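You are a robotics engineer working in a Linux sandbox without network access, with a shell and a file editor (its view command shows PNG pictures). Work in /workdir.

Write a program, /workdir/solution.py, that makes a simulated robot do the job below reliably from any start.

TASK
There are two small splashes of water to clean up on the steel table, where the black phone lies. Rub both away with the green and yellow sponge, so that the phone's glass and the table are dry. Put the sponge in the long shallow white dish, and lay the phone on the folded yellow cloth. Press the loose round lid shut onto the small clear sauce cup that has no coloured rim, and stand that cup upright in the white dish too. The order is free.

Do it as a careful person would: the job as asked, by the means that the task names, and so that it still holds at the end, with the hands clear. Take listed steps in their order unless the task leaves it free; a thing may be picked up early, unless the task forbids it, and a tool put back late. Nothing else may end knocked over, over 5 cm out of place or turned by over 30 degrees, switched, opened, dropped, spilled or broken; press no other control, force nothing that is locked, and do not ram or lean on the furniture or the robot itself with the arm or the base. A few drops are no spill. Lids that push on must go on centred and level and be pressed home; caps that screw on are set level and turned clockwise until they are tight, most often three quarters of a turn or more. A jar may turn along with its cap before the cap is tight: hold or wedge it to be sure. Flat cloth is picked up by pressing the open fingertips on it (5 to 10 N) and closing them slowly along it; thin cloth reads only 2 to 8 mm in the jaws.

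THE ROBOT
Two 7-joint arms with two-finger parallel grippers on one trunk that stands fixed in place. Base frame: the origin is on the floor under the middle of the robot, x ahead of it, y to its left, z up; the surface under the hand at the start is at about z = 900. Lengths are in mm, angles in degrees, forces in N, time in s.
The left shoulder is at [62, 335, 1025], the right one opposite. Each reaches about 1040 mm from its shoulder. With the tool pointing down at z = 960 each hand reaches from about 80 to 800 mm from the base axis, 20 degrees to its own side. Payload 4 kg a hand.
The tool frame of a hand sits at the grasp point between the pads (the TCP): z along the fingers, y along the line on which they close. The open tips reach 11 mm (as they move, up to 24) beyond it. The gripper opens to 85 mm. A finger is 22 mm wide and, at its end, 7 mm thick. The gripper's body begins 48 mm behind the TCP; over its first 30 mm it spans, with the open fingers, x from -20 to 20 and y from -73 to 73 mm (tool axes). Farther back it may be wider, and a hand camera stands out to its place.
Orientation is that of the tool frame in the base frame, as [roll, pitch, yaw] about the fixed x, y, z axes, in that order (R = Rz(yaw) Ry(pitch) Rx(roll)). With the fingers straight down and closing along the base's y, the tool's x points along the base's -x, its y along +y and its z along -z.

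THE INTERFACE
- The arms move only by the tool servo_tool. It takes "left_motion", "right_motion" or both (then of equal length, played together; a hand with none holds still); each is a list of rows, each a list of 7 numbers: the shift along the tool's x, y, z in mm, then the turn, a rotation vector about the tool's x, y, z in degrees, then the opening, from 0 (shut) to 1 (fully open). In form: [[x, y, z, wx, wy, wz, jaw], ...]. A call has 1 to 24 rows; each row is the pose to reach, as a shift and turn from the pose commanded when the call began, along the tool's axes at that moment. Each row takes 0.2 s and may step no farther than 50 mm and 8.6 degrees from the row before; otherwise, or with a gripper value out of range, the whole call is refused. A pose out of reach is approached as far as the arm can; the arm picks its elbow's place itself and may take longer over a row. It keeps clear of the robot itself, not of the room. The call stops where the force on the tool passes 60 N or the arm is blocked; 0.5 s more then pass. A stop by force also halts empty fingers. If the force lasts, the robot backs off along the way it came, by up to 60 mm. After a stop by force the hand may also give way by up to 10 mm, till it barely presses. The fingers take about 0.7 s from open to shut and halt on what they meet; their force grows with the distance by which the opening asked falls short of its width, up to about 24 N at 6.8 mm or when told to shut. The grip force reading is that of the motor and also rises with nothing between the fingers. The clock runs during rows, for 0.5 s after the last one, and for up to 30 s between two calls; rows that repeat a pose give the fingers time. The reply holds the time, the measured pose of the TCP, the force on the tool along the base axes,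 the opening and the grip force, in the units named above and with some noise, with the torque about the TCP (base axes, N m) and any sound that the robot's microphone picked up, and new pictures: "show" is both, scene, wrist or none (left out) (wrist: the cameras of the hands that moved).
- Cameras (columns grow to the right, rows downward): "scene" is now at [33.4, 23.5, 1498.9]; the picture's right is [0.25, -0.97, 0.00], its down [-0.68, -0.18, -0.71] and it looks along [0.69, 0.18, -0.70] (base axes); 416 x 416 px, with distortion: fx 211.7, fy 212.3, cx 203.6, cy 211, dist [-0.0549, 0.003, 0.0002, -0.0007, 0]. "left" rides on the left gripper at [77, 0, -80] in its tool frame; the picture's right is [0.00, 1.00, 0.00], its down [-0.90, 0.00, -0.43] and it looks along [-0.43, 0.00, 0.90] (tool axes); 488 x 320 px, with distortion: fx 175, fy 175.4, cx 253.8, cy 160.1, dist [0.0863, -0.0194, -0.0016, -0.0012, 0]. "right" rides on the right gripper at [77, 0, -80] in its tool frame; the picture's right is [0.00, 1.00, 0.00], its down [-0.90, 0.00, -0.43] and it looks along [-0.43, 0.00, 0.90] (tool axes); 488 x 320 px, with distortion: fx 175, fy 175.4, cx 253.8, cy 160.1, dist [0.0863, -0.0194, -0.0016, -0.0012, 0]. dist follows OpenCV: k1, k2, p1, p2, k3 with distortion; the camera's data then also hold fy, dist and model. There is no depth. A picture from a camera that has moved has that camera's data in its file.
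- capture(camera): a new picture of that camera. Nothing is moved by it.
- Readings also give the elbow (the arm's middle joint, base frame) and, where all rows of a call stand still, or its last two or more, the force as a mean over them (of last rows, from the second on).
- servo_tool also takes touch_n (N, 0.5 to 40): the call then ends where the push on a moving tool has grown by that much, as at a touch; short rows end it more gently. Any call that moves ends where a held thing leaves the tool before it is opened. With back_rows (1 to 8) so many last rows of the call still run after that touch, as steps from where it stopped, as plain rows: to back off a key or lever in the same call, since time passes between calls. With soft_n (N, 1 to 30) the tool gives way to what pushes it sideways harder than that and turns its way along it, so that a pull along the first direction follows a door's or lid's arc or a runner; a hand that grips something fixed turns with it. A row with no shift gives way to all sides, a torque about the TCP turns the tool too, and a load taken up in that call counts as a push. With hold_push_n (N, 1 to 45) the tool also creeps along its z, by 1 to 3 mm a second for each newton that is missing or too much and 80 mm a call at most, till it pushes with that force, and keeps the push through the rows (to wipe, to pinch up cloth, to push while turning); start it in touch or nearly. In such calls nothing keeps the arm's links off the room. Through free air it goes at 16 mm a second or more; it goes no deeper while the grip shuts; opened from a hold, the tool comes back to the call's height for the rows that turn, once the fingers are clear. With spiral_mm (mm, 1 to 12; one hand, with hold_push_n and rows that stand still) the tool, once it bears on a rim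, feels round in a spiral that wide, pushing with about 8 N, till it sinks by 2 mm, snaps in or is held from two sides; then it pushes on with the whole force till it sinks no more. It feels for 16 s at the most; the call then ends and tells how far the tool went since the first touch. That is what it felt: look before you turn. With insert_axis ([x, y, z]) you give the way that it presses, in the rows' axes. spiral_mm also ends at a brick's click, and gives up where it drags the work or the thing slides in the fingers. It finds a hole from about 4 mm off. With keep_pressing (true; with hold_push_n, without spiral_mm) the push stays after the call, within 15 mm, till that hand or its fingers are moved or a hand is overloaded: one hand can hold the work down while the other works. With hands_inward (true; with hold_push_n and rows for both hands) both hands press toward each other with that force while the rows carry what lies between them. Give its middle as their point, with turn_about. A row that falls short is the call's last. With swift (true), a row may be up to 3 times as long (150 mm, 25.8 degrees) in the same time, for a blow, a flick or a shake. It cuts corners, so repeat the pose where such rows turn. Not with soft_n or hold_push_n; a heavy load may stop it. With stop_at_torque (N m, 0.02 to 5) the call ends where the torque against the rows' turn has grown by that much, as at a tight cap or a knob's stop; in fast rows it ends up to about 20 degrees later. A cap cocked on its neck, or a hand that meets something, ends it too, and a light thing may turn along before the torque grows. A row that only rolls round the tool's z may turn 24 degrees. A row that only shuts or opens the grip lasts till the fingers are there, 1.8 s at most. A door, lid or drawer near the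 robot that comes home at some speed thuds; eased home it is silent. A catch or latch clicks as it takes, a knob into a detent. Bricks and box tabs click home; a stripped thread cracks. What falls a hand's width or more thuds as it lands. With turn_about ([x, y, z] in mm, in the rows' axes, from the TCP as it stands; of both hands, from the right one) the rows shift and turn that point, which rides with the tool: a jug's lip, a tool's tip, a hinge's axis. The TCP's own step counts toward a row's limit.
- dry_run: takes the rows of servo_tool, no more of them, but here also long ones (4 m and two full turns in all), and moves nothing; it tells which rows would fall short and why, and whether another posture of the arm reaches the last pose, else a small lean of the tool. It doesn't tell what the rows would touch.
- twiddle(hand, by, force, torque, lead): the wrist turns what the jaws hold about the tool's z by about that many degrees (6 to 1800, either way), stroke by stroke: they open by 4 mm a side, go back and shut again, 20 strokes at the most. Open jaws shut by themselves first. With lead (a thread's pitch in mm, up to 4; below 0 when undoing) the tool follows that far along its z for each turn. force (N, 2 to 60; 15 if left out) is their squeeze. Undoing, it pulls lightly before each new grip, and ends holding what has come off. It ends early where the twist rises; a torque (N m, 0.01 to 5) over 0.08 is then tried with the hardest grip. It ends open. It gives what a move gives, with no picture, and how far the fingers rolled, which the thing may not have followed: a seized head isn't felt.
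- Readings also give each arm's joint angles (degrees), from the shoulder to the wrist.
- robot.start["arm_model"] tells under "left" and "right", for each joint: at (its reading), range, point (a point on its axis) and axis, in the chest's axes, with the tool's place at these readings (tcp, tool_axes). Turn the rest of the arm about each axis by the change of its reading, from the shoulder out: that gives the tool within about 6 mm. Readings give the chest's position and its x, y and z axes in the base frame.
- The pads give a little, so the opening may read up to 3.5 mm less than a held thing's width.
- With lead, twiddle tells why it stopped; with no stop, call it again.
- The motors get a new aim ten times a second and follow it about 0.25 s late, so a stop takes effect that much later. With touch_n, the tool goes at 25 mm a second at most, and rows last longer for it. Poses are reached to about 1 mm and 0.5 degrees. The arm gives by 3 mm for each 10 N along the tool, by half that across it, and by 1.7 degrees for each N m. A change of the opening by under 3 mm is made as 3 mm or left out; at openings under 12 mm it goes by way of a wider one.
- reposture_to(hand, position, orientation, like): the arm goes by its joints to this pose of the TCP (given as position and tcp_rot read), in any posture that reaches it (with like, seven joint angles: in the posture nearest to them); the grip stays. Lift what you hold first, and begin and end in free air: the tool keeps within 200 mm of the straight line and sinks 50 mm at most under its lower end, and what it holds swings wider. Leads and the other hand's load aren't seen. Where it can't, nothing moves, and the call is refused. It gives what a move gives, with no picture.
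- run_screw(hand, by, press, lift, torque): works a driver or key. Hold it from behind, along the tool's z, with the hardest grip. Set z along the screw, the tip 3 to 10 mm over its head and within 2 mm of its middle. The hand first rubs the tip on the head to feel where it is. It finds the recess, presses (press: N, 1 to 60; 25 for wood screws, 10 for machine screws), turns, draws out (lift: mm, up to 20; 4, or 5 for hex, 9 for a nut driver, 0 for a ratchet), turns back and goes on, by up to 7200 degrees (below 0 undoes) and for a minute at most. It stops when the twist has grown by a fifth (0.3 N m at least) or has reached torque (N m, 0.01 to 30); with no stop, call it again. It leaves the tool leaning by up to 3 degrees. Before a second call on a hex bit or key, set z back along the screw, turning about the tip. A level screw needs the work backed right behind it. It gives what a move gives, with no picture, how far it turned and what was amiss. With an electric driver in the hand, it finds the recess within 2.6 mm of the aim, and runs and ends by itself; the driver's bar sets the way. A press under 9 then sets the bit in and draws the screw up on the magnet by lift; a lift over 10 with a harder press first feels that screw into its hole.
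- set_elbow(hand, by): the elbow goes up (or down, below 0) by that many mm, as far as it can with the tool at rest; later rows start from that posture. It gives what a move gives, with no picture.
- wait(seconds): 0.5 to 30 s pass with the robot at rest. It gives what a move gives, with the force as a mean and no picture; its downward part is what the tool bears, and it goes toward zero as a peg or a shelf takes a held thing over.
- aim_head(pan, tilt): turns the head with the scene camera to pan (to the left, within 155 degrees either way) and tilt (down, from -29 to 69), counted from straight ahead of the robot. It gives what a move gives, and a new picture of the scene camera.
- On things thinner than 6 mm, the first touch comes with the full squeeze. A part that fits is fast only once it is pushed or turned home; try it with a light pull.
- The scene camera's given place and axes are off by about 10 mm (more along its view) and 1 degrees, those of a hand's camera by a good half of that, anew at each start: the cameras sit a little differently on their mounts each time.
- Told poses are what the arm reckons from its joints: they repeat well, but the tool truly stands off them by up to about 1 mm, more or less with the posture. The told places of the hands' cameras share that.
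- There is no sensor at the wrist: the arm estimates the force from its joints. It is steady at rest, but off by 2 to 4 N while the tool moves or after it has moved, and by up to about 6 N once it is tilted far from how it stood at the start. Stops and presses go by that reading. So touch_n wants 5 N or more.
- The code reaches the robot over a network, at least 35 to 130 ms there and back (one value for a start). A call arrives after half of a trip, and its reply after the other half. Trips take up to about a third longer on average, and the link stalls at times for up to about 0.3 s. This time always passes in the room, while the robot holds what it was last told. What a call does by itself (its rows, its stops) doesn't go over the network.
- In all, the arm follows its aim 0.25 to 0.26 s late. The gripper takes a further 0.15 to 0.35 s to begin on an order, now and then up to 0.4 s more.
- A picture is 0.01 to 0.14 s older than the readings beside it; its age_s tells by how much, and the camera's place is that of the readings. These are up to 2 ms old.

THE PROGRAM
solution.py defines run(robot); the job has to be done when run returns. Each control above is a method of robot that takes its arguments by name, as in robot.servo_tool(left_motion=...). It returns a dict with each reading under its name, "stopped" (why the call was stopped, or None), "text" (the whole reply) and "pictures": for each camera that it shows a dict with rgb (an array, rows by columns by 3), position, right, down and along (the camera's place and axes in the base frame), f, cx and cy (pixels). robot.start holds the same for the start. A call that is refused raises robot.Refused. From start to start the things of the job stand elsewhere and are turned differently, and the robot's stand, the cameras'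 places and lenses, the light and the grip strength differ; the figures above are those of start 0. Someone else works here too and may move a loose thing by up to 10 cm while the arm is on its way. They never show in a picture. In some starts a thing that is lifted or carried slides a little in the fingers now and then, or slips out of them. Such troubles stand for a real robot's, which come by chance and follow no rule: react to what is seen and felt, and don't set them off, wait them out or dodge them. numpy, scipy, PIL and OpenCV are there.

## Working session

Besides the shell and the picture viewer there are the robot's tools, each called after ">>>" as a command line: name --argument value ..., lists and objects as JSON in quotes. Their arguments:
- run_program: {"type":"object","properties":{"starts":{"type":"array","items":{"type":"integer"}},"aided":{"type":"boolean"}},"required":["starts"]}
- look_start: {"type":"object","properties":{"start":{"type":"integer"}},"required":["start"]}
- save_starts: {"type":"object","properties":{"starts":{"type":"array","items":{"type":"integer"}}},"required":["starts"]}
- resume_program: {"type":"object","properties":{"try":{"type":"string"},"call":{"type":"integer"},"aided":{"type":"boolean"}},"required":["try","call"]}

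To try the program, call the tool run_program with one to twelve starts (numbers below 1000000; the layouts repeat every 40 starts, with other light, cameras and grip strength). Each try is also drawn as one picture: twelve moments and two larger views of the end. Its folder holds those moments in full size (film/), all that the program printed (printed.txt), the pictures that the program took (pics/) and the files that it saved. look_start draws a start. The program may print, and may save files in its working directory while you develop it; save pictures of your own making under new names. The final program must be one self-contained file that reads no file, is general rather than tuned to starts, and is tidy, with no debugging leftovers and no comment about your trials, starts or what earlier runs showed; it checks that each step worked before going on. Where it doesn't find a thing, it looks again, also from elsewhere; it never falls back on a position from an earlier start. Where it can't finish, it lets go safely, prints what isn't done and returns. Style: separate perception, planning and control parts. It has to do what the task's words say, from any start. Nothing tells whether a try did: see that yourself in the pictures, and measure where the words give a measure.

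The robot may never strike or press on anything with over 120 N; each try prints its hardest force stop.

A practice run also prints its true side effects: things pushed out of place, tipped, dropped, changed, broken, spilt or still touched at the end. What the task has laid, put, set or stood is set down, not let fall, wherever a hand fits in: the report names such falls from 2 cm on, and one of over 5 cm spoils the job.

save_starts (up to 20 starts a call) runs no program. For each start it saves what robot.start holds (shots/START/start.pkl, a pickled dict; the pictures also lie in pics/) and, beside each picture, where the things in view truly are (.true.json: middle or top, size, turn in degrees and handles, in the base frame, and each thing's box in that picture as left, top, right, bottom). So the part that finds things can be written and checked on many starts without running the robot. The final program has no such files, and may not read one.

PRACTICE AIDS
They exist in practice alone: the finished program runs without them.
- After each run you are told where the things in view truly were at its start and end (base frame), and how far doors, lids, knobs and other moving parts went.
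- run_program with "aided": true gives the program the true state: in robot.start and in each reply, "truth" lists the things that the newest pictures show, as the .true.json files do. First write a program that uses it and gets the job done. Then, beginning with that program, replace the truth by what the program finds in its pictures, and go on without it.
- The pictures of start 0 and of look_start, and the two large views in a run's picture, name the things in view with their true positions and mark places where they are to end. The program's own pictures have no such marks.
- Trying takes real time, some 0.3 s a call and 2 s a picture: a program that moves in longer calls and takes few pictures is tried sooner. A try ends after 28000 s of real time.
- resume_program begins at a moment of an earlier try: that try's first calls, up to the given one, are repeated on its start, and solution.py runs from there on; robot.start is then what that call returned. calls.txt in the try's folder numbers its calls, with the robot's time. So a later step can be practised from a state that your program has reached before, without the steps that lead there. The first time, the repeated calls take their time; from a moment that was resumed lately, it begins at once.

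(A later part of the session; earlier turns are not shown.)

```bash
cd /workdir; cat src/20_perception.py
```

```text
# ======================================================================================
# Perception
# ======================================================================================

TONES = {  # weights of the logarithms of red, green and blue
    "light": (0.25, 0.5, 0.25), "dark": (-0.25, -0.5, -0.25), "warm": (3.05, 0.1, -2.95),
    "pale": (-2.0, 0.0, 2.0), "green": (-1.0, 1.0, 0.0), "yellow": (0.0, 1.0, -1.0),
    "wet": (-1.25, 0.0, 0.25), "tint": (-1.2, 0.7, 0.4)}
SEARCH = 135.0          # a thing is sought this far from its last place
CLUTTER_HEIGHT = 200.0  # how tall unknown things are taken to be


class View:
    """A picture from a hand camera, with the camera's pose corrected for its true mount."""

    def __init__(self, hand, picture, tcp, tool, opening, mount):
        self.hand, self.tcp, self.tool, self.opening = hand, tcp, tool, opening
        self.colours = np.log(np.asarray(picture["rgb"], np.float32) + 10)
        self.told_origin = np.array(picture["position"], float)
        told = np.array([picture["right"], picture["down"], picture["along"]], float).T
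        self.told_axes = Rotation.from_matrix(told).as_matrix()
        self.focal = picture["f"], picture.get("fy", picture["f"])
        self.centre = picture["cx"], picture["cy"]
        self.dist = np.array(picture.get("dist", np.zeros(5)), float)
        self.set_mount(mount)

    def pose(self, mount):
        """The camera's origin and axes for a mount error (shift and turn, in its own axes)."""
        turn = Rotation.from_rotvec(np.radians(mount[3:])).as_matrix()
        return self.told_origin + self.told_axes @ mount[:3], self.told_axes @ turn

    def set_mount(self, mount):
        self.origin, self.axes = self.pose(mount)
        self.clear = np.ones(self.colours.shape[:2], np.uint8)
        tip, half = tip_reach(self.opening), self.opening / 2
        pad = [(12, half, tip), (-12, half, tip), (12, half + 10, tip),
               (12, half, tip - 38), (-12, half, tip - 38), (14, half + 20, tip - 38)]
        links = [(20, half - 8, tip - 38), (-20, half - 8, tip - 38), (20, half + 22, tip - 36),
                 (20, 78, -65), (20, 8, -70), (-20, 8, -70)]
        body = [(36, 0, -66), (36, 40, -66), (-20, 0, -66), (-20, 40, -66)]
        for part in (pad, links, body):
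            for side in (-1, 1):
                self._hide(self.tcp + (np.array(part, float) * [1, side, 1]) @ self.tool.T)

    def _hide(self, corners):
        hull = cv2.convexHull(np.stack(self.project(corners), -1).astype(np.int32))
        cv2.fillConvexPoly(self.clear, hull, 0)
        cv2.polylines(self.clear, [hull], True, 0, 9)

    def hide(self, thing):
        """Leave out the part of the picture that a held thing covers."""
        points, normals = thing.outline(10.0)
        self._hide(np.concatenate([at_height(points + 5 * normals, thing.base + height)
                                   for height in (0.0, thing.shape.height)]))

    def project(self, points):
        local = (points - self.origin) @ self.axes
        depth = np.maximum(local[..., 2], 1e-3)
        x, y = np.clip(local[..., 0] / depth, -9, 9), np.clip(local[..., 1] / depth, -9, 9)
        k1, k2, p1, p2, k3 = self.dist
        r2 = np.minimum(x * x + y * y, 3.2)
        radial = 1 + r2 * (k1 + r2 * (k2 + r2 * k3))
        u = x * radial + 2 * p1 * x * y + p2 * (r2 + 2 * x * x)
        v = y * radial + p1 * (r2 + 2 * y * y) + 2 * p2 * x * y
        return ((self.focal[0] * u + self.centre[0]).astype(np.float32),
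                (self.focal[1] * v + self.centre[1]).astype(np.float32))

    def share_seen(self, thing, pose):
        """How much of the thing's outline would be in clear view with the hand at another pose."""
        points = at_height(thing.outline(8.0)[0], thing.base + thing.shape.top)
        u, v = self.project(self.tcp + ((points - pose.xyz) @ pose.axes @ self.tool.T)[None])
        return cv2.remap(self.clear, u, v, cv2.INTER_NEAREST).mean()

    def pixel_size(self, z):
        return (self.origin[2] - z) / self.focal[0]

    def sample(self, points, tone, spacing=0.0):
        """A tone over its median at a 2-D array of points, and which points are in clear view."""
        level = self.colours @ np.float32(TONES[tone])
        level -= np.median(level[::4, ::4][self.clear[::4, ::4] > 0])
        pixels = spacing / self.pixel_size(points[..., 2].mean())
        if pixels > 1.3:
            level = blur(level, 0.4 * pixels)
        u, v = self.project(points)
        return (cv2.remap(level, u, v, cv2.INTER_CUBIC, borderMode=cv2.BORDER_REPLICATE),
                cv2.remap(self.clear, u, v, cv2.INTER_NEAREST) > 0)


class Grid:
    """A level raster over a part of the table; rows run along x, columns along y."""

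    def __init__(self, area, cell):
        self.cell = cell
        xs, ys = np.arange(area[0], area[1], cell), np.arange(area[2], area[3], cell)
        self.xy = np.stack(np.meshgrid(xs, ys, indexing="ij"), -1)

    @classmethod
    def around(cls, xy, radius, cell):
        return cls((xy[0] - radius, xy[0] + radius, xy[1] - radius, xy[1] + radius), cell)

    def render(self, view, z, tone):
        return view.sample(at_height(self.xy, z), tone, self.cell)

    def value(self, layer, points):
        cells = np.round((np.asarray(points)[..., :2] - self.xy[0, 0]) / self.cell).astype(int)
        cells = np.clip(cells, 0, np.array(layer.shape) - 1)
        return layer[cells[..., 0], cells[..., 1]]


def blur(image, sigma):
    return cv2.GaussianBlur(image, (0, 0), sigma)


def slopes(image):
    return np.stack([cv2.Sobel(image, cv2.CV_32F, 0, 1), cv2.Sobel(image, cv2.CV_32F, 1, 0)], -1) / 8


def sharp_slopes(level):
    """The slope of a raster along x and y, without the steel's soft highlights."""
    fine = slopes(blur(level, 0.9))
    sharp = fine - 0.8 * slopes(blur(level, 3.0))
    agreement = np.sum(fine * sharp, axis=-1) / (np.sum(sharp * sharp, axis=-1) + 1e-9)
    return sharp * np.clip(agreement, 0, 1)[..., None]


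def unsigned(vectors):
    """Vectors with their angles doubled, which makes opposite directions alike."""
    x, y = vectors[..., 0], vectors[..., 1]
    return np.stack([x * x - y * y, 2 * x * y], -1) / (np.hypot(x, y)[..., None] + 1e-9)


def line_field(levels):
    """The unsigned directions across thin lines and sharp edges, of length 1 where they are clear."""
    lines = sum(blur(unsigned(slopes(blur(level - blur(level, 1.5), 0.6))), 0.8) for level in levels)
    glare = sum(np.linalg.norm(slopes(blur(level, 3.0)), axis=-1) for level in levels)
    return lines / (np.linalg.norm(lines, axis=-1) + 0.003 + 0.15 * glare)[..., None]


def edge_field(views, grid, shape, base, others=()):
    """Inward directions of the edges that could be the shape's, and which cells were seen at all.

    The views are averaged, the steep ones counting most; reflections move between them and so
    fade.  The edges of the other things are left out.
    """
    field = np.zeros(grid.xy.shape, np.float32)
    weights, count = np.zeros((2,) + grid.xy.shape[:2], np.float32)
    for view in views:
        level, seen = grid.render(view, base + shape.top, shape.tone)
        if shape.faint:
            slope = line_field([level, grid.render(view, base + shape.top, "pale")[0]])
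        else:
            slope = sharp_slopes(level)
            slope /= np.linalg.norm(slope, axis=-1, keepdims=True) + 0.008
        coloured = cv2.dilate(level, np.ones((5, 5), np.uint8)) > shape.contrast
        slant = np.linalg.norm(grid.xy - view.origin[:2], axis=-1) / (view.origin[2] - base)
        weight = seen / (0.15 + slant ** 2) ** 2
        field += slope * (weight * coloured)[..., None]
        weights += weight
        count += seen
    for other in others:
        field[other.distance(grid.xy) < 8] = 0
    trust = np.minimum(count / min(3, (len(views) + 1) // 2), 1)
    return field * (trust / (weights + 1e-6))[..., None], np.minimum(count, 1)


def outline_scores(views, shape, grid, yaws, base, others):
    """For each yaw, how well the views bear out the shape's outline around each cell."""
    field, seen = edge_field(views, grid, shape, base, others)
    size = [fft.next_fast_len(side + math.ceil(shape.radius / grid.cell) + 1, True) for side in seen.shape]
    spectra = fft.rfft2(np.float32([field[..., 0], field[..., 1], seen]), size)
    for yaw in yaws:
        points, normals = Thing(shape, np.zeros(2), yaw).outline(grid.cell / 2)
        inward = unsigned(normals) if shape.faint else -normals
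        kernels = np.zeros([3] + size, np.float32)
        for kernel, weights in zip(kernels, (*inward.T, 1.0)):
            np.add.at(kernel, tuple(-np.round(points / grid.cell).astype(int).T), weights / len(points))
        along_x, along_y, share_seen = spectra * fft.rfft2(kernels)
        support, share_seen = fft.irfft2([along_x + along_y, share_seen], size)[:, :len(seen), :len(seen.T)]
        yield support / np.maximum(share_seen, 0.6)


def match_outline(views, shape, grid, yaws, base, doubt, others=()):
    """The place on the grid where the views bear out the shape best, less a doubt."""
    parts = (CUP, CUP_RIM) if shape is CUP else (shape,)
    matches = []
    for yaw, *scores in zip(yaws, *(outline_scores(views, part, grid, yaws, base, others) for part in parts)):
        scores = np.mean(scores, axis=0) - doubt
        peak = np.unravel_index(scores.argmax(), scores.shape)
        matches.append(Thing(shape, grid.xy[peak], float(yaw), base, float(scores[peak])))
    return max(matches, key=lambda thing: thing.score)


def match_near(views, thing, reach, cell, turn=0.0):
    """The best match within `reach` of where the thing is believed to be."""
    shape = thing.shape
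    grid = Grid.around(thing.xy, shape.radius + reach + 6 * cell, cell)
    steps = 0 if shape.round else math.ceil(turn * shape.half_length / (90 * cell))
    yaws = thing.yaw + turn * np.arange(-steps, steps + 1) / max(steps, 1)
    away = np.linalg.norm(grid.xy - thing.xy, axis=-1) / reach
    return match_outline(views, shape, grid, yaws, thing.base, 0.05 * away + 2.0 * (away > 1))


def trace_outline(view, thing, reach):
    """Edge points near the thing's outline: their rays in camera axes, heights and flares."""
    shape = thing.shape
    points, normals = thing.outline(2.5)
    slant = np.sum((view.origin[:2] - points) * normals, axis=1) / (view.origin[2] - thing.base)
    facing = slant > shape.flare / shape.height
    heights, flares = thing.base + np.where(facing, shape.foot, shape.top), facing * shape.flare
    points = points + normals * flares[:, None]
    step, margin = view.pixel_size(thing.base + shape.top) / 4, 8
    count = math.ceil(reach / step) + margin
    offsets = step * np.arange(-count, count + 1)
    lines = points[:, None] + normals[:, None] * offsets[:, None]

    def fall_of(tone):
        level, seen = view.sample(at_height(lines, heights[:, None]), tone)
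        return -4 * np.gradient(cv2.GaussianBlur(level, (0, 0), 2.5, sigmaY=0.7), axis=1), seen

    fall, seen = fall_of(shape.tone)
    if shape.faint and shape is not CUP:
        fall = np.hypot(fall, fall_of("pale")[0])
    peak = fall[:, margin:-margin].argmax(axis=1) + margin
    before, top, after = (fall[np.arange(len(points)), peak + k] for k in (-1, 0, 1))
    good = seen.all(axis=1) & (top > 0.012) & (top >= before) & (top >= after)
    offset = offsets[peak] + step * 0.5 * (after - before) / np.maximum(2 * top - before - after, 1e-9)
    edge = at_height(points + normals * offset[:, None], heights)[good]
    return (edge - view.origin) @ view.axes, heights[good], flares[good]


def moved(thing, change):
    return replace(thing, xy=thing.xy + change[:2], yaw=thing.yaw + change[2])


def edge_misfit(thing, change, origin, axes, edge):
    """How far traced edge points lie outside the outline, once that is shifted, turned and grown."""
    rays, heights, flares = edge
    rays = rays @ axes.T
    points = origin[:2] + rays[:, :2] * ((heights - origin[2]) / rays[:, 2])[:, None]
    return moved(thing, change).distance(points) - flares - change[3]


def refine(views, thing):
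    """Fit the thing's place to its edges, to a fraction of a pixel."""
    for reach in (4.0, 2.5):
        edges = [(view.origin, view.axes, trace_outline(view, thing, reach)) for view in views]

        def misfit(change):
            return np.concatenate([edge_misfit(thing, change, *edge) for edge in edges]
                                  + [change / [5, 5, 5, 0.5]])

        thing = moved(thing, least_squares(misfit, np.zeros(4), loss="cauchy", f_scale=0.5).x)
    return thing


def calibrate(views, things):
    """The mount errors of the hand cameras, from how the things' outlines shift between views."""
    hands = sorted({view.hand for view in views})
    edges = []
    for view in views:
        for index, thing in enumerate(things):
            local = match_near([view], thing, 25.0, 2.5, turn=4.0)
            if local.score > thing.shape.least_score:
                edges.append((view, index, trace_outline(view, refine([view], local), 2.5)))

    def unpack(values):
        mounts = dict(zip(hands, values[:6 * len(hands)].reshape(-1, 6)))
        return mounts, values[6 * len(hands):].reshape(-1, 4)

    def misfit(values):
        mounts, changes = unpack(values)
        poses = {view: view.pose(mounts[view.hand]) for view in views}
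        parts = [edge_misfit(things[index], changes[index], *poses[view], edge)
                 for view, index, edge in edges]
        parts += [mount / [5, 5, 8, 0.6, 0.6, 0.6] for mount in mounts.values()]
        return np.concatenate(parts + [(changes / [30, 30, 10, 0.5]).ravel()])

    values = np.zeros(6 * len(hands) + 4 * len(things))
    for scale in (4.0, 0.7):
        values = least_squares(misfit, values, loss="cauchy", f_scale=scale, max_nfev=15).x
    return unpack(values)[0]


def median_over(layers):
    """The median of (layer, seen) pairs for each cell, and the number of views that saw it."""
    stack = np.sort([np.where(seen, layer, np.inf) for layer, seen in layers], axis=0)
    count = np.isfinite(stack).sum(axis=0)
    middle = np.take_along_axis(stack, (np.maximum(count - 1, 0) // 2)[None], axis=0)[0]
    return np.where(count > 0, middle, 0).astype(np.float32), count


class TableMap:
    """Where the table is free: the smooth steel that the things stand on, up to any clutter."""

    def __init__(self, views, things):
        self.grid = grid = Grid(WORK_AREA, 2.5)
        renders = [grid.render(view, TABLE, "light") for view in views]
        roughness, count = median_over([(np.linalg.norm(sharp_slopes(level), axis=-1), seen)
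                                        for level, seen in renders])
        roughness = blur(roughness, 1.5)
        gap = np.min([thing.distance(grid.xy) for thing in things], axis=0)
        beside = (gap > 25) & (gap < 50)
        smooth = (count > 1) & (roughness < 2.5 * np.percentile(roughness[beside], 40))
        labels, _ = ndimage.label(ndimage.binary_opening(smooth, iterations=4))
        self.free = labels == np.bincount(labels[beside & (labels > 0)]).argmax()
        first_rows = self.free.argmax(axis=0)[self.free.any(axis=0)]
        self.front = grid.xy[0, 0, 0] + grid.cell * np.percentile(first_rows, 25)
        self.add(things)
        ring = np.float32(abs(np.linalg.norm(Grid.around((0, 0), 71, grid.cell).xy, axis=-1) - 60) < 10)
        self._openness = cv2.filter2D(np.float32(self.free), -1, ring / ring.sum(),
                                      borderType=cv2.BORDER_CONSTANT)

    def _depth(self, mask):
        return ndimage.distance_transform_edt(mask) * self.grid.cell

    def add(self, things):
        """Count the places of these things as table."""
        on_table = self.grid.xy[..., 0] > self.front
        for thing in things:
            self.free |= thing.distance(self.grid.xy) < 35
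        self.free &= on_table
        clutter = on_table & ~self.free
        self._room, self._clutter = self._depth(self.free), self._depth(~clutter)
        self._height = np.minimum(2.5 * self._depth(clutter), CLUTTER_HEIGHT)

    def openness(self, points):
        """The share of table in the surroundings of a small thing that would stand at these points."""
        return self.grid.value(self._openness, points)

    def room(self, points):
        """Distance of points from clutter and from the table's edge."""
        return self.grid.value(self._room, points)

    def clutter(self, points):
        return self.grid.value(self._clutter, points)

    def headroom(self, points):
        """Height of points over the clutter, which is taken to rise steeply from its border."""
        return points[:, 2] - TABLE - self.grid.value(self._height, points)


def find_splash(views, things, table, near=None):
    """The water on the table: a blob with a sharp edge all round, darker and bluer than steel."""
    grid = Grid(WORK_AREA, 2.5) if near is None else Grid.around(near, 100.0, 2.5)
    field, _ = edge_field(views, grid, SPLASH, TABLE, things)
    inner, far = round(14 / grid.cell), round(48 / grid.cell)
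    rays = []
    for angle in np.arange(0, 360, 15):
        ray = np.zeros((2 * far + 1, 2 * far + 1), np.uint8)
        ray[tuple(np.round(far + np.outer(direction(angle), np.arange(inner, far, 0.5))).astype(int))] = 1
        rays.append(cv2.dilate(field @ np.float32(-direction(angle)), ray, borderValue=0))
    scores = blur(np.sort(rays, axis=0)[2:14].mean(axis=0), 2.0)
    blueness, _ = median_over([grid.render(view, TABLE, "green") for view in views])
    scores *= np.clip((blur(blueness, 5.0) - blur(blueness, 16.0)) / 0.01, 0, 1)
    scores *= np.clip((table.openness(grid.xy) - 0.55) / 0.25, 0, 1)
    peak = np.unravel_index(scores.argmax(), scores.shape)
    return Thing(SPLASH, grid.xy[peak], score=float(scores[peak]))


def wetness(views, surface, solids):
    """How clearly a patch of water shows in all views of the phone or the splash; over 1 is wet.

    Water is lighter than the phone's glass, and darker and greener than the steel.
    """
    on_glass = surface.shape is PHONE
    tone, contrast, margin = ("light", 0.05, -8) if on_glass else ("tint", 0.013, 15)
    grid = Grid.around(surface.xy, surface.shape.radius + 45, 1.5)
    inside = surface.distance(grid.xy) < margin
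    bare = inside if on_glass else np.all([thing.distance(grid.xy) > 20 for thing in solids], axis=0)
    patches = []
    for view in views:
        level, seen = grid.render(view, surface.summit, tone)
        if on_glass:  # the hand's dark reflection is left out
            level = np.maximum(blur(level, 1.0), np.median(level[inside]))
        valid = np.float32(seen & bare)
        fine, broad = (blur(level * valid, sigma) / (blur(valid, sigma) + 1e-6) for sigma in (2.0, 12.0))
        patches.append(np.where(valid > 0, fine - broad, np.inf))
    seen_twice = np.isfinite(patches).sum(axis=0) > 1
    return float(np.min(patches, axis=0)[inside & seen_twice].max(initial=0.0)) / contrast


class Scene:
    """What is known of the table and the things on it, kept up to date from the pictures."""

    def __init__(self):
        self.things = {}
        self.mounts = {hand: np.zeros(6) for hand in SHOULDERS}
        self.table = None

    def __getitem__(self, shape):
        if shape not in self.things:
            raise Trouble(f"the {shape.name} was not found")
        return self.things[shape]

    def solids(self, *but):
        return [thing for shape, thing in self.things.items() if shape.height and shape not in but]

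    def holders(self, shape):
        return [self[holder] for holder in FLOORS if holder in self.things and shape not in FLOORS]

    def support(self, shape, xy):
        """The dish or the cloth, if a thing of this shape would stand on one of them there."""
        return next((holder.shape for holder in self.holders(shape) if holder.distance(xy) < -20), None)

    def level(self, shape, xy):
        return TABLE + FLOORS.get(self.support(shape, xy), 0.0)

    def rests_on(self, shape, holder):
        """Whether a thing lies wholly in the dish, or well on the cloth."""
        if shape not in self.things or holder not in self.things:
            return False
        return self[holder].distance(self[shape].outline(8.0)[0]).max() < {DISH: -3.0, CLOTH: 25.0}[holder]

    def match(self, views, shape, near=None, refuted=()):
        """The best match of a shape at any turn, around a place or anywhere on the table."""
        cell = max(1.5 if near is not None else 2.0, 0.0 if shape.faint else shape.half_width / 12)
        grid = Grid(WORK_AREA, cell) if near is None else Grid.around(near, shape.radius + SEARCH, cell)
        doubt = np.zeros(grid.xy.shape[:2])
        if near is not None:
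            away = np.linalg.norm(grid.xy - near, axis=-1)
            doubt += 0.1 * away / SEARCH + (away > SEARCH)
        if self.table is not None and shape.round:
            doubt += self.table.openness(grid.xy) < 0.5
        others = [] if shape in FLOORS else self.solids(shape, *FLOORS)
        for other in others + list(refuted):
            doubt += other.distance(grid.xy) < 0.5 * shape.half_width
        levels = np.full(doubt.shape, TABLE)
        for holder in self.holders(shape):
            levels[holder.distance(grid.xy) < -20] += FLOORS[holder.shape]
        yaws = [0.0] if shape.round else np.arange(0, shape.period, 90 * cell / shape.half_length)
        matches = [match_outline(views, shape, grid, yaws, level, doubt + (levels != level), others)
                   for level in np.unique(levels[doubt <= doubt.min() + 0.5])]
        return refine(views, max(matches, key=lambda thing: thing.score))

    def update(self, views, shape):
        """Find a thing again in close views, around its last place; whether it was found."""
        thing = self.match(views, shape, self[shape].xy)
        if thing.score > shape.least_score:
            self.things[shape] = thing
        return thing.score > shape.least_score

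    def has_moved(self, views, shape):
        """Whether a thing, which may well be hidden, clearly shows away from its last place."""
        thing = self.match(views, shape, self[shape].xy)
        return thing.score > shape.least_score + 0.2 and thing.apart(self[shape]) > 0.25 * shape.half_width

    def survey(self, views, shapes):
        """Find the likeliest places of things in views of the whole table."""
        for shape in shapes:
            self.things.pop(shape, None)
        for shape in shapes:
            self.things[shape] = self.match(views, shape)

    def first_survey(self, views):
        """Find everything, and with the things as marks, the cameras' true mounts."""
        self.table, self.things = None, {}
        for shapes in ((CLOTH, SPONGE, PHONE, DISH), (LID, CUP)):
            self.survey(views, shapes)
            self.mounts.update(calibrate(views, self.solids(CLOTH, CUP)))
            for view in views:
                view.set_mount(self.mounts[view.hand])
            for shape, thing in self.things.items():
                self.things[shape] = refine(views, match_near(views, thing, 20.0, 2.5, turn=4.0))
            self.table = self.table or TableMap(views, self.solids())
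        self.table.add(self.solids())

    def later_survey(self, views):
        """Find everything anew; the lid may by now be on the cup, or have fallen against it."""
        self.things = {SPLASH: self[SPLASH]}
        self.survey(views, (CLOTH, DISH, SPONGE, PHONE))
        lids = [self.match(views, SHUT_CUP), self.match(views, LID)]
        cup = self.match(views, CUP)
        grid = Grid.around(cup.xy, 120.0, 1.5)
        too_near_or_far = abs(np.linalg.norm(grid.xy - cup.xy, axis=-1) - 48) > 22
        lids.append(match_outline(views, LEANING_LID, grid, [0.0], cup.base, too_near_or_far))
        lid = max(lids, key=lambda thing: thing.score - thing.shape.least_score)
        if lid.shape is SHUT_CUP:
            self.things[SHUT_CUP] = lid
        else:
            self.things[LID] = replace(lid, shape=LID)
            self.things[CUP] = cup if lid.shape is LEANING_LID else self.match(views, CUP)


def match_squeezed(view, sponge, heading):
    """The place of the held sponge, from the far end of its green face.

    The fingers dent it, bend it down and keep it in line, so it can only have slid along them.
    """
    along = np.arange(0.0, SPONGE.half_length + 30)
    band = np.stack(np.meshgrid(along, np.arange(-12.0, 13.0), indexing="ij"), -1)
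    points = at_height(sponge.xy + band @ turn2(heading).T, sponge.base + SPONGE.top - 6)
    green = np.median(view.sample(points, SPONGE.tone)[0], axis=1) > SPONGE.contrast
    slide = green.sum() - SPONGE.half_length
    return replace(sponge, xy=sponge.xy + slide * direction(heading), score=1 - abs(slide) / 50)


def see_hold(view, hold, pose):
    """How a thing really sits in the hand, or None if it is not there."""
    if hold.shape is SPONGE:
        thing = match_squeezed(view, hold.thing(pose), pose.heading)
    else:
        thing = refine([view], match_near([view], hold.thing(pose), 25.0, 1.5, turn=12.0))
    if thing.score < thing.shape.least_score:
        return None
    view.hide(thing)
    return replace(hold, offset=(thing.xy - pose.xyz[:2]) @ turn2(pose.heading),
                   turn=0.0 if hold.shape.round else thing.yaw - pose.heading)
```

```bash
cd /workdir; cat src/30_planning.py src/40_control.py
```

```text
# ======================================================================================
# Planning
# ======================================================================================

REACH = (300.0, 715.0)  # of the wrist from the shoulder
MOST_TWIST = 150.0      # of the heading from the arm's own direction
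LEANS = (12.0, 20.0, 26.0, 31.0, 36.0, 41.0)
LIFT = 35.0             # things are carried at least this high
HOVER = 70.0            # a hand looks at what it will take from this far back
HOOK = 40.0             # the opening of fingers that pull a thing along
HOOK_GAP = 16.0         # they come down this far behind it
STROKE = 40.0           # the sponge goes this far from the middle of a splash
NEVER = 1000.0


@dataclass(frozen=True)
class Grip:
    width: float    # the opening with the thing between the pads
    squeeze: float  # the opening asked for
    tips: float     # height of the fingertips over the thing's base
    level: float    # height at which the pads bear on it


GRIPS = {SPONGE: Grip(47.0, 44.0, 11.0, 22.0), PHONE: Grip(74.0, 60.0, 1.0, 4.5),
         LID: Grip(78.0, 70.0, 1.0, 4.5), SHUT_CUP: Grip(78.0, 73.0, 20.0, 38.0)}


def fingertip(opening, lean):
    """The lowest edge of the fingers from the TCP: how far along the heading and how far down."""
    tip, (cos, sin) = tip_reach(opening), direction(lean)
    return tip * sin - FINGER_WIDTH / 2 * cos, tip * cos + FINGER_WIDTH / 2 * sin


def central_hold(shape, hand, lean):
    """The hold with the thing's middle in the middle of what the leaning pads touch of it."""
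    grip, (cos, sin) = GRIPS[shape], direction(lean)
    ahead, down = fingertip(grip.width, lean)
    over = grip.level - grip.tips
    rear = -over * sin / cos
    front = min(over * cos / sin, rear + FINGER_WIDTH / cos)
    return Hold(shape, hand, lean, np.array([ahead + (rear + front) / 2, 0.0]), grip.tips + down)


def fingertips_on(thing, hand, pose):
    """The pose, turned like another, that has the shut fingertips on the middle of a thing."""
    ahead, down = fingertip(0.0, pose.lean)
    touch = Hold(thing.shape, hand, pose.lean, np.array([ahead, 0.0]), down + thing.shape.height)
    return touch.pose(replace(thing, yaw=pose.heading))


def arm_direction(hand, xy):
    return bearing(xy[:2] - SHOULDERS[hand][:2])


def untwisted(hand, pose):
    """The same pose, with its heading counted the way that the wrist can turn."""
    along = arm_direction(hand, pose.xyz)
    return replace(pose, heading=along + wrap(pose.heading - along))


def wrist(hand, pose):
    return pose.backed(WRIST_TO_TCP).xyz - SHOULDERS[hand]


def within_reach(hand, pose):
    """The pose, drawn toward the shoulder on its level as far as the arm needs."""
    arm = wrist(hand, pose)
    out, most = np.linalg.norm(arm[:2]), math.sqrt(REACH[1] ** 2 - arm[2] ** 2)
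    return pose.shifted(at_height(arm[:2] * min(0.0, most / out - 1), 0.0))


def hand_points(pose, opening=FULL_OPENING):
    """Points on the lower parts of the hand."""
    tip, half = tip_reach(opening), opening / 2
    finger = [(x, side * y, z) for side in (-1, 1) for x in (-11, 0, 11)
              for y, z in ((half, tip), (half + 7, tip), (half + 10, tip - 18), (half + 20, tip - 38))]
    body = [(x, y, z) for x, z in ((-20, -48), (20, -48), (-40, -90)) for y in range(-72, 73, 24)]
    return pose.xyz + np.array(finger + body) @ pose.axes.T


def wrist_points(pose):
    """Points on the underside of the hand's rear and of the wrist."""
    return pose.xyz + np.array([(*(-55 * direction(angle)), -back) for angle in (-70, 0, 70)
                                for back in range(130, 300, 40)]) @ pose.axes.T


def gap(obstacle, points):
    """The least distance of points from a thing, negative inside it."""
    side = obstacle.distance(points) - obstacle.shape.flare
    if obstacle.shape is DISH:
        side = abs(side + DISH_WALL / 2) - DISH_WALL / 2
    over = points[:, 2] - obstacle.summit
    return np.where((side > 0) & (over > 0), np.hypot(side, over), np.maximum(side, over)).min()


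def reach_cost(hand, pose, spare=0.0):
    stretch = np.linalg.norm(wrist(hand, pose))
    twist = abs(wrap(pose.heading - arm_direction(hand, pose.xyz)))
    if not REACH[0] < stretch < REACH[1] - spare or twist > MOST_TWIST:
        return NEVER
    return max(0.0, stretch + spare - 670) / 30 + (twist / 80) ** 2


def hand_cost(scene, hold, thing, spare=0.0):
    """How awkward it is to have the hand on a thing at this place; NEVER if it can't be."""
    pose = hold.pose(thing)
    cost = reach_cost(hold.hand, pose.shifted(LIFT * UP), spare)
    if cost >= NEVER or scene.table.headroom(wrist_points(pose.backed(HOVER / 2))).min() < 0:
        return NEVER
    points = hand_points(pose, hold.opening)
    obstacles = [other for other in scene.solids(thing.shape) if other.summit > thing.base + 8]
    room = min([gap(other, points) for other in obstacles] + [20.0])
    clutter = scene.table.clutter(points).min()
    return cost + max(0.0, 12 - room) / 3 + max(0.0, 20 - clutter) / 10 if room > 1 else NEVER


@dataclass(frozen=True)
class Goal:
    """Places of which a held thing should reach one, each with its drawback."""
    places: list
    spare: float = 0.0  # reach to keep in hand there

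    def best(self, scene, hold):
        """The cost of the best place for this hold, and the place; None for it if none will do."""
        best = NEVER, None
        for drawback, place in sorted(self.places, key=lambda entry: entry[0]):
            if drawback >= best[0]:
                break
            cost = drawback + hand_cost(scene, hold, place, self.spare)
            if cost < best[0]:
                best = cost, place
        return best


def turned(thing, step=15):
    return [replace(thing, yaw=thing.yaw + turn) for turn in range(0, 360, step)]


def gaps_around(scene, thing):
    """The gap between a thing at this place and each of the others around it, by their shapes."""
    points = at_height(thing.outline(8.0)[0], thing.base + 1)
    return {other.shape: gap(other, points) for other in scene.solids(thing.shape)
            if other.summit > thing.base + 1}


def body_room(scene, thing, but=()):
    return min([room for shape, room in gaps_around(scene, thing).items() if shape not in but] + [100.0])


def props(scene, thing):
    """The shapes of the things that a thing lies partly on."""
    return [shape for shape, room in gaps_around(scene, thing).items() if room < -4]


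def onto_cup(scene):
    cup = scene[CUP]
    return Goal([(0.0, place) for place in turned(Thing(LID, cup.xy, 0.0, cup.base + LID_SEAT))])


def into_dish(scene, shape):
    """The cup goes to the end away from the water, which leaves the nearer end for the sponge."""
    dish, places = scene[DISH], []
    away = np.sign(direction(dish.yaw) @ (dish.xy - scene[PHONE].xy))
    for along in (-70, -58, -40, -20, 20, 40, 58, 70):
        middle = Thing(shape, dish.xy + along * direction(dish.yaw), dish.yaw, dish.base + DISH_FLOOR)
        for place in turned(middle):
            room = body_room(scene, place)
            drawback = max(0.0, 14 - room) / 3
            if shape is SHUT_CUP:
                drawback += 0.5 * (along * away < 0) + max(0.0, 58 - abs(along)) / 4
            if room > 4:
                places.append((drawback, place))
    return Goal(places)


def onto_cloth(scene):
    cloth = scene[CLOTH]
    shifts = [np.zeros(2)] + [15 * direction(angle) for angle in range(0, 360, 60)]
    return Goal([(np.linalg.norm(shift) / 8, place) for shift in shifts for place in
                 turned(Thing(PHONE, cloth.xy + shift, cloth.yaw, cloth.summit))])


def onto_water(scene, surface):
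    sponge = Thing(SPONGE, surface.xy, 0.0, surface.summit)
    return Goal([(max(0.0, STROKE - body_room(scene, place)) / 20, place) for place in turned(sponge)],
                spare=STROKE - 10)


def onto_table(scene, thing, blocked=()):
    """Free spots, best those near the thing that both hands reach with ease."""
    spots = Grid(WORK_AREA, 30.0).xy.reshape(-1, 2)
    others = [other for other in scene.things.values() if other.shape is not thing.shape] + list(blocked)
    room = np.min([other.distance(spots) - 30 for other in others] + [scene.table.room(spots)], axis=0)
    farthest = np.max([np.linalg.norm(spots - shoulder[:2], axis=1) for shoulder in SHOULDERS.values()], axis=0)
    drawbacks = (np.maximum(0, farthest - 650) / 30 + np.linalg.norm(spots - thing.xy, axis=1) / 200
                 + np.maximum(0, thing.shape.radius + 20 - room) / 4)
    return Goal([(drawbacks[index], place) for index in np.argsort(drawbacks)[:15]
                 for place in turned(Thing(thing.shape, spots[index]), 30)])


def plan_pick(scene, thing, goals):
    """The cost of the pick that serves the goals best, and its hold and pose (None if there is none)."""
    best = NEVER, None
    for hand in SHOULDERS:
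        for lean in LEANS:
            hold = central_hold(thing.shape, hand, lean)
            ways = Goal([(0.0, way) for way in turned(thing, 15 if thing.shape.round else 180)])
            cost, way = ways.best(scene, hold)
            if way is not None:
                cost += ((lean - 24) / 12) ** 2
                cost += sum(min(goal.best(scene, hold)[0], 100 / rank) for rank, goal in enumerate(goals, 1))
                if cost < best[0]:
                    best = cost, (hold, untwisted(hand, hold.pose(way)))
    return best


def plan_hook(scene, thing, heading, depth):
    """The cost of hooking the fingers behind the edge so far ahead of a thing's middle; hand and pose.

    Where that edge lies on another thing, the fingers pass just over that one.
    """
    edge = thing.xy + depth * direction(heading)
    level = max([thing.base] + [scene[shape].summit for shape in props(scene, thing)
                                if scene[shape].distance(edge) < 0])
    way, best = replace(thing, yaw=heading, base=level), (NEVER, None, None)
    for hand in SHOULDERS:
        for lean in LEANS:
            ahead, down = fingertip(HOOK, lean)
            offset = np.array([ahead - depth - HOOK_GAP, 0.0])
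            hook = Hold(thing.shape, hand, lean, offset, down + 2.5, opening=HOOK)
            cost = hand_cost(scene, hook, way) + abs(lean - 20) / 20
            if cost < best[0]:
                best = cost, hand, untwisted(hand, hook.pose(way))
    return best


def plan_pull(scene, thing, goals):
    """For a thing that can't be taken where it lies: a hand, its hooking pose and the pull; or None."""
    best, shape, under = (NEVER, None), thing.shape, props(scene, thing)
    for turn in range(0, 360, 30 if shape.round else 90):
        heading = thing.yaw + turn
        cost, hand, pose = plan_hook(scene, thing, heading, shape.half_width if turn % 180 else shape.half_length)
        if hand is None or any(direction(heading) @ (scene[other].xy - thing.xy) < 0 for other in under):
            continue
        for distance in (60.0, 90.0, 120.0, 160.0):
            pull = -distance * direction(heading)
            *passing, end = [replace(thing, xy=thing.xy + part * pull) for part in (0.3, 0.6, 1.0)]
            room = min([body_room(scene, place, under) for place in passing] + [body_room(scene, end), 10.0])
            if room > -4 and scene.table.room(end.xy) > shape.half_width + 5:
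                total = cost + plan_pick(scene, end, goals)[0] + abs(distance - 100) / 50 - room / 5
                if total < best[0]:
                    best = total, (hand, pose, pull)
    return best[1]


def carry_level(scene, thing, place):
    """How high a thing's base has to pass on the straight way to a place."""
    way = np.linspace(thing.xy, place.xy, 30)
    tops = [other.summit for other in scene.solids(thing.shape)
            if other.distance(way).min() < max(thing.shape.radius, 55) + 20]
    return max([TABLE + LIFT] + [top + (16 if thing.shape is SPONGE else 10) for top in tops])


def plan_lookouts(scene, hold, view, target, place):
    """Places for a held thing, over the table and near its goal, that bring a target into view."""
    here = hold.thing(Pose(view.tcp, place.yaw - hold.turn, hold.lean))
    options = []
    for shift in [np.zeros(2)] + [far * direction(angle) for far in (60, 90, 130, 170)
                                  for angle in range(0, 360, 30)]:
        spot = replace(place, xy=place.xy + shift, base=TABLE)
        pose = hold.pose(replace(spot, base=carry_level(scene, here, spot)))
        if reach_cost(hold.hand, pose) < NEVER:
            detour = np.linalg.norm(spot.xy - here.xy) + 2 * np.linalg.norm(shift)
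            risk = (max(0.0, hold.shape.radius + 10 - scene.table.room(spot.xy))
                    + np.clip(8 - body_room(scene, spot), 0, 14))
            options.append((detour / 1200 + risk / 40 - view.share_seen(target, pose), spot))
    chosen = []
    for _, spot in sorted(options, key=lambda entry: entry[0]):
        if all(np.linalg.norm(spot.xy - other.xy) > 55 for other in chosen):
            chosen.append(spot)
    return chosen[:3]


def camera_over(hand, xy, height, heading):
    """The pose that has the hand camera over a spot, or leaning out toward it if that is far."""
    for lean in (CAMERA_LEAN, 32.0, 40.0):
        pose = Pose(at_height(xy, TABLE + height), heading, lean)
        pose = pose.shifted(-pose.axes @ CAMERA_IN_TOOL)
        if np.linalg.norm(wrist(hand, pose)) < REACH[1]:
            break
    return untwisted(hand, within_reach(hand, pose))


def plan_views(scene, thing):
    """A hand and its poses for close looks at a thing, from above and then from either side."""
    hand = min(SHOULDERS, key=lambda hand: np.linalg.norm(SHOULDERS[hand][:2] - thing.xy))
    along, height = arm_direction(hand, thing.xy), 150 + 0.7 * thing.shape.radius + thing.base - TABLE
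    poses = []
    for aside in (0.0, 55.0, -55.0):
        spot = thing.xy - 15 * direction(along) + aside * direction(along + 90)
        pose = camera_over(hand, spot, height + abs(aside) / 2, along - aside / 3)
        too_low = max(0.0, 10 - scene.table.headroom(hand_points(pose)).min())
        poses.append(within_reach(hand, pose.shifted(too_low * UP)))
    return hand, poses


def plan_survey(hand, number):
    """Poses that together show the table, each time from elsewhere.

    Their headings differ, to reveal the camera's mount.
    """
    shift = 35 * (number > 1) * direction(100 * number)
    spots = {"right": ((450, -170, -10), (640, -190, -25), (700, -30, 30), (560, 20, 75), (420, 0, 25)),
             "left": ((430, 380, 10), (600, 330, 30), (690, 120, -25), (540, 60, -75), (400, 170, -20))}
    return [camera_over(hand, shift + (x, y), 330.0, heading) for x, y, heading in spots[hand]]


def parking(hand):
    return Pose(np.array([340.0, 1.45 * SHOULDERS[hand][1], 1200.0]), 0.0, 0.0)


def plan_travel(hand, start, end):
    """Waypoints for an empty hand: over the clutter, unless the way is short."""
    if np.linalg.norm((end.xyz - start.xyz)[:2]) < 130 and abs(end.heading - start.heading) < 45:
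        level = max(start.xyz[2], end.xyz[2])
    else:
        level = max(start.xyz[2], end.xyz[2], TABLE + 150)
    return [within_reach(hand, pose.shifted((level - pose.xyz[2]) * UP)) for pose in (start, end)] + [end]


# ======================================================================================
# Control
# ======================================================================================

class Arm:
    """One arm with its gripper and camera."""

    def __init__(self, robot, hand):
        self.robot, self.hand = robot, hand
        roll = robot.start[f"{hand}_joint angles"][6] * (1 if hand == "right" else -1)
        self.pose = Pose(np.zeros(3), arm_direction(hand, robot.start[f"{hand}_position"]) + roll, 0.0)
        self.asked = FULL_OPENING
        self.snapped = self.lost_hold = False
        self._read(robot.start)

    def _read(self, reply):
        self.tool = Rotation.from_euler("xyz", reply[f"{self.hand}_tcp_rot"], degrees=True).as_matrix()
        heading = self.pose.heading + wrap(bearing(self.tool[:, 1]) + 90 - self.pose.heading)
        lean = bearing((-self.tool[2, 2], self.tool[:2, 2] @ direction(heading)))
        self.pose = Pose(np.array(reply[f"{self.hand}_position"], float), heading, lean)
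        self.force = np.array(reply[f"{self.hand}_force"], float)
        self.opening = reply[f"{self.hand}_opening"]
        self.snapped |= "snap" in reply["text"] or "click" in reply["text"]
        self.lost_hold |= "left the tool" in reply["text"]

    @property
    def gripping(self):
        return self.opening > self.asked + 1.0

    def _send(self, steps, **options):
        """Run rows of (shift in the base frame, turn in the tool's); why they stopped, or None."""
        rows = [[*map(float, shift @ self.tool), *map(float, turn), self.asked / FULL_OPENING]
                for shift, turn in steps]
        reply = self.robot.servo_tool(**{f"{self.hand}_motion": rows}, **options)
        self._read(reply)
        return reply["stopped"]

    def _follow(self, waypoints, step, **options):
        poses, last = [], self.pose
        for pose in waypoints:
            turn = abs(pose.heading - last.heading) + abs(pose.lean - last.lean)
            count = math.ceil(max(np.linalg.norm(pose.xyz - last.xyz) / step, turn / min(7.0, 2 + step / 6)))
            poses += [last.toward(pose, (index + 1) / count) for index in range(count)]
            last = pose
        for first in range(0, len(poses), 22):
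            stopped = self._send([(pose.xyz - self.pose.xyz,
                                   Rotation.from_matrix(self.tool.T @ pose.axes).as_rotvec(degrees=True))
                                  for pose in poses[first:first + 22]], **options)
            if stopped:
                return stopped
        return None

    def move(self, *waypoints, step=38.0):
        """Go through free air, by at most `step` in each row."""
        stopped = self._follow(waypoints, step)
        if stopped or np.linalg.norm(self.pose.xyz - waypoints[-1].xyz) > 15:
            raise Trouble(f"the {self.hand} arm did not arrive ({stopped or 'out of reach'})")

    def feel(self, pose, force, step=2.0):
        """Go slowly toward a pose; whether something was touched on the way."""
        return self._stopped_by_touch(self._follow([pose], step, touch_n=force))

    def nudge(self, shifts):
        """Shift the aim of a hand that is in touch with something."""
        self._stopped_by_touch(self._send([(shift, np.zeros(3)) for shift in shifts]))

    def press(self, force, depth):
        """Push down till the force is reached, the hand has sunk by `depth` or something snaps."""
        lowest = self.pose.xyz[2] - depth
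        for _ in range(15):
            if self.snapped or self.force[2] > force or self.pose.xyz[2] < lowest:
                break
            self.nudge([-0.8 * UP, -1.6 * UP, -2.4 * UP])

    def ease_off(self):
        """Take the push off what the hand presses on; the arm is about as stiff as 1 N a mm."""
        self.nudge([part * max(0.0, self.force[2] - 3.0) * UP for part in (0.25, 0.5, 0.75, 1.0)])

    def _stopped_by_touch(self, stopped):
        if stopped and "as much as was asked" not in stopped:
            raise Trouble(f"the {self.hand} arm {stopped}")
        return bool(stopped)

    def grip(self, opening):
        self.asked, self.lost_hold = opening, False
        self._send([(np.zeros(3), np.zeros(3))] * 2)

    def look(self, mount):
        picture = self.robot.capture(camera=self.hand)["pictures"][self.hand]
        return View(self.hand, picture, self.pose.xyz, self.tool, self.opening, mount)
```

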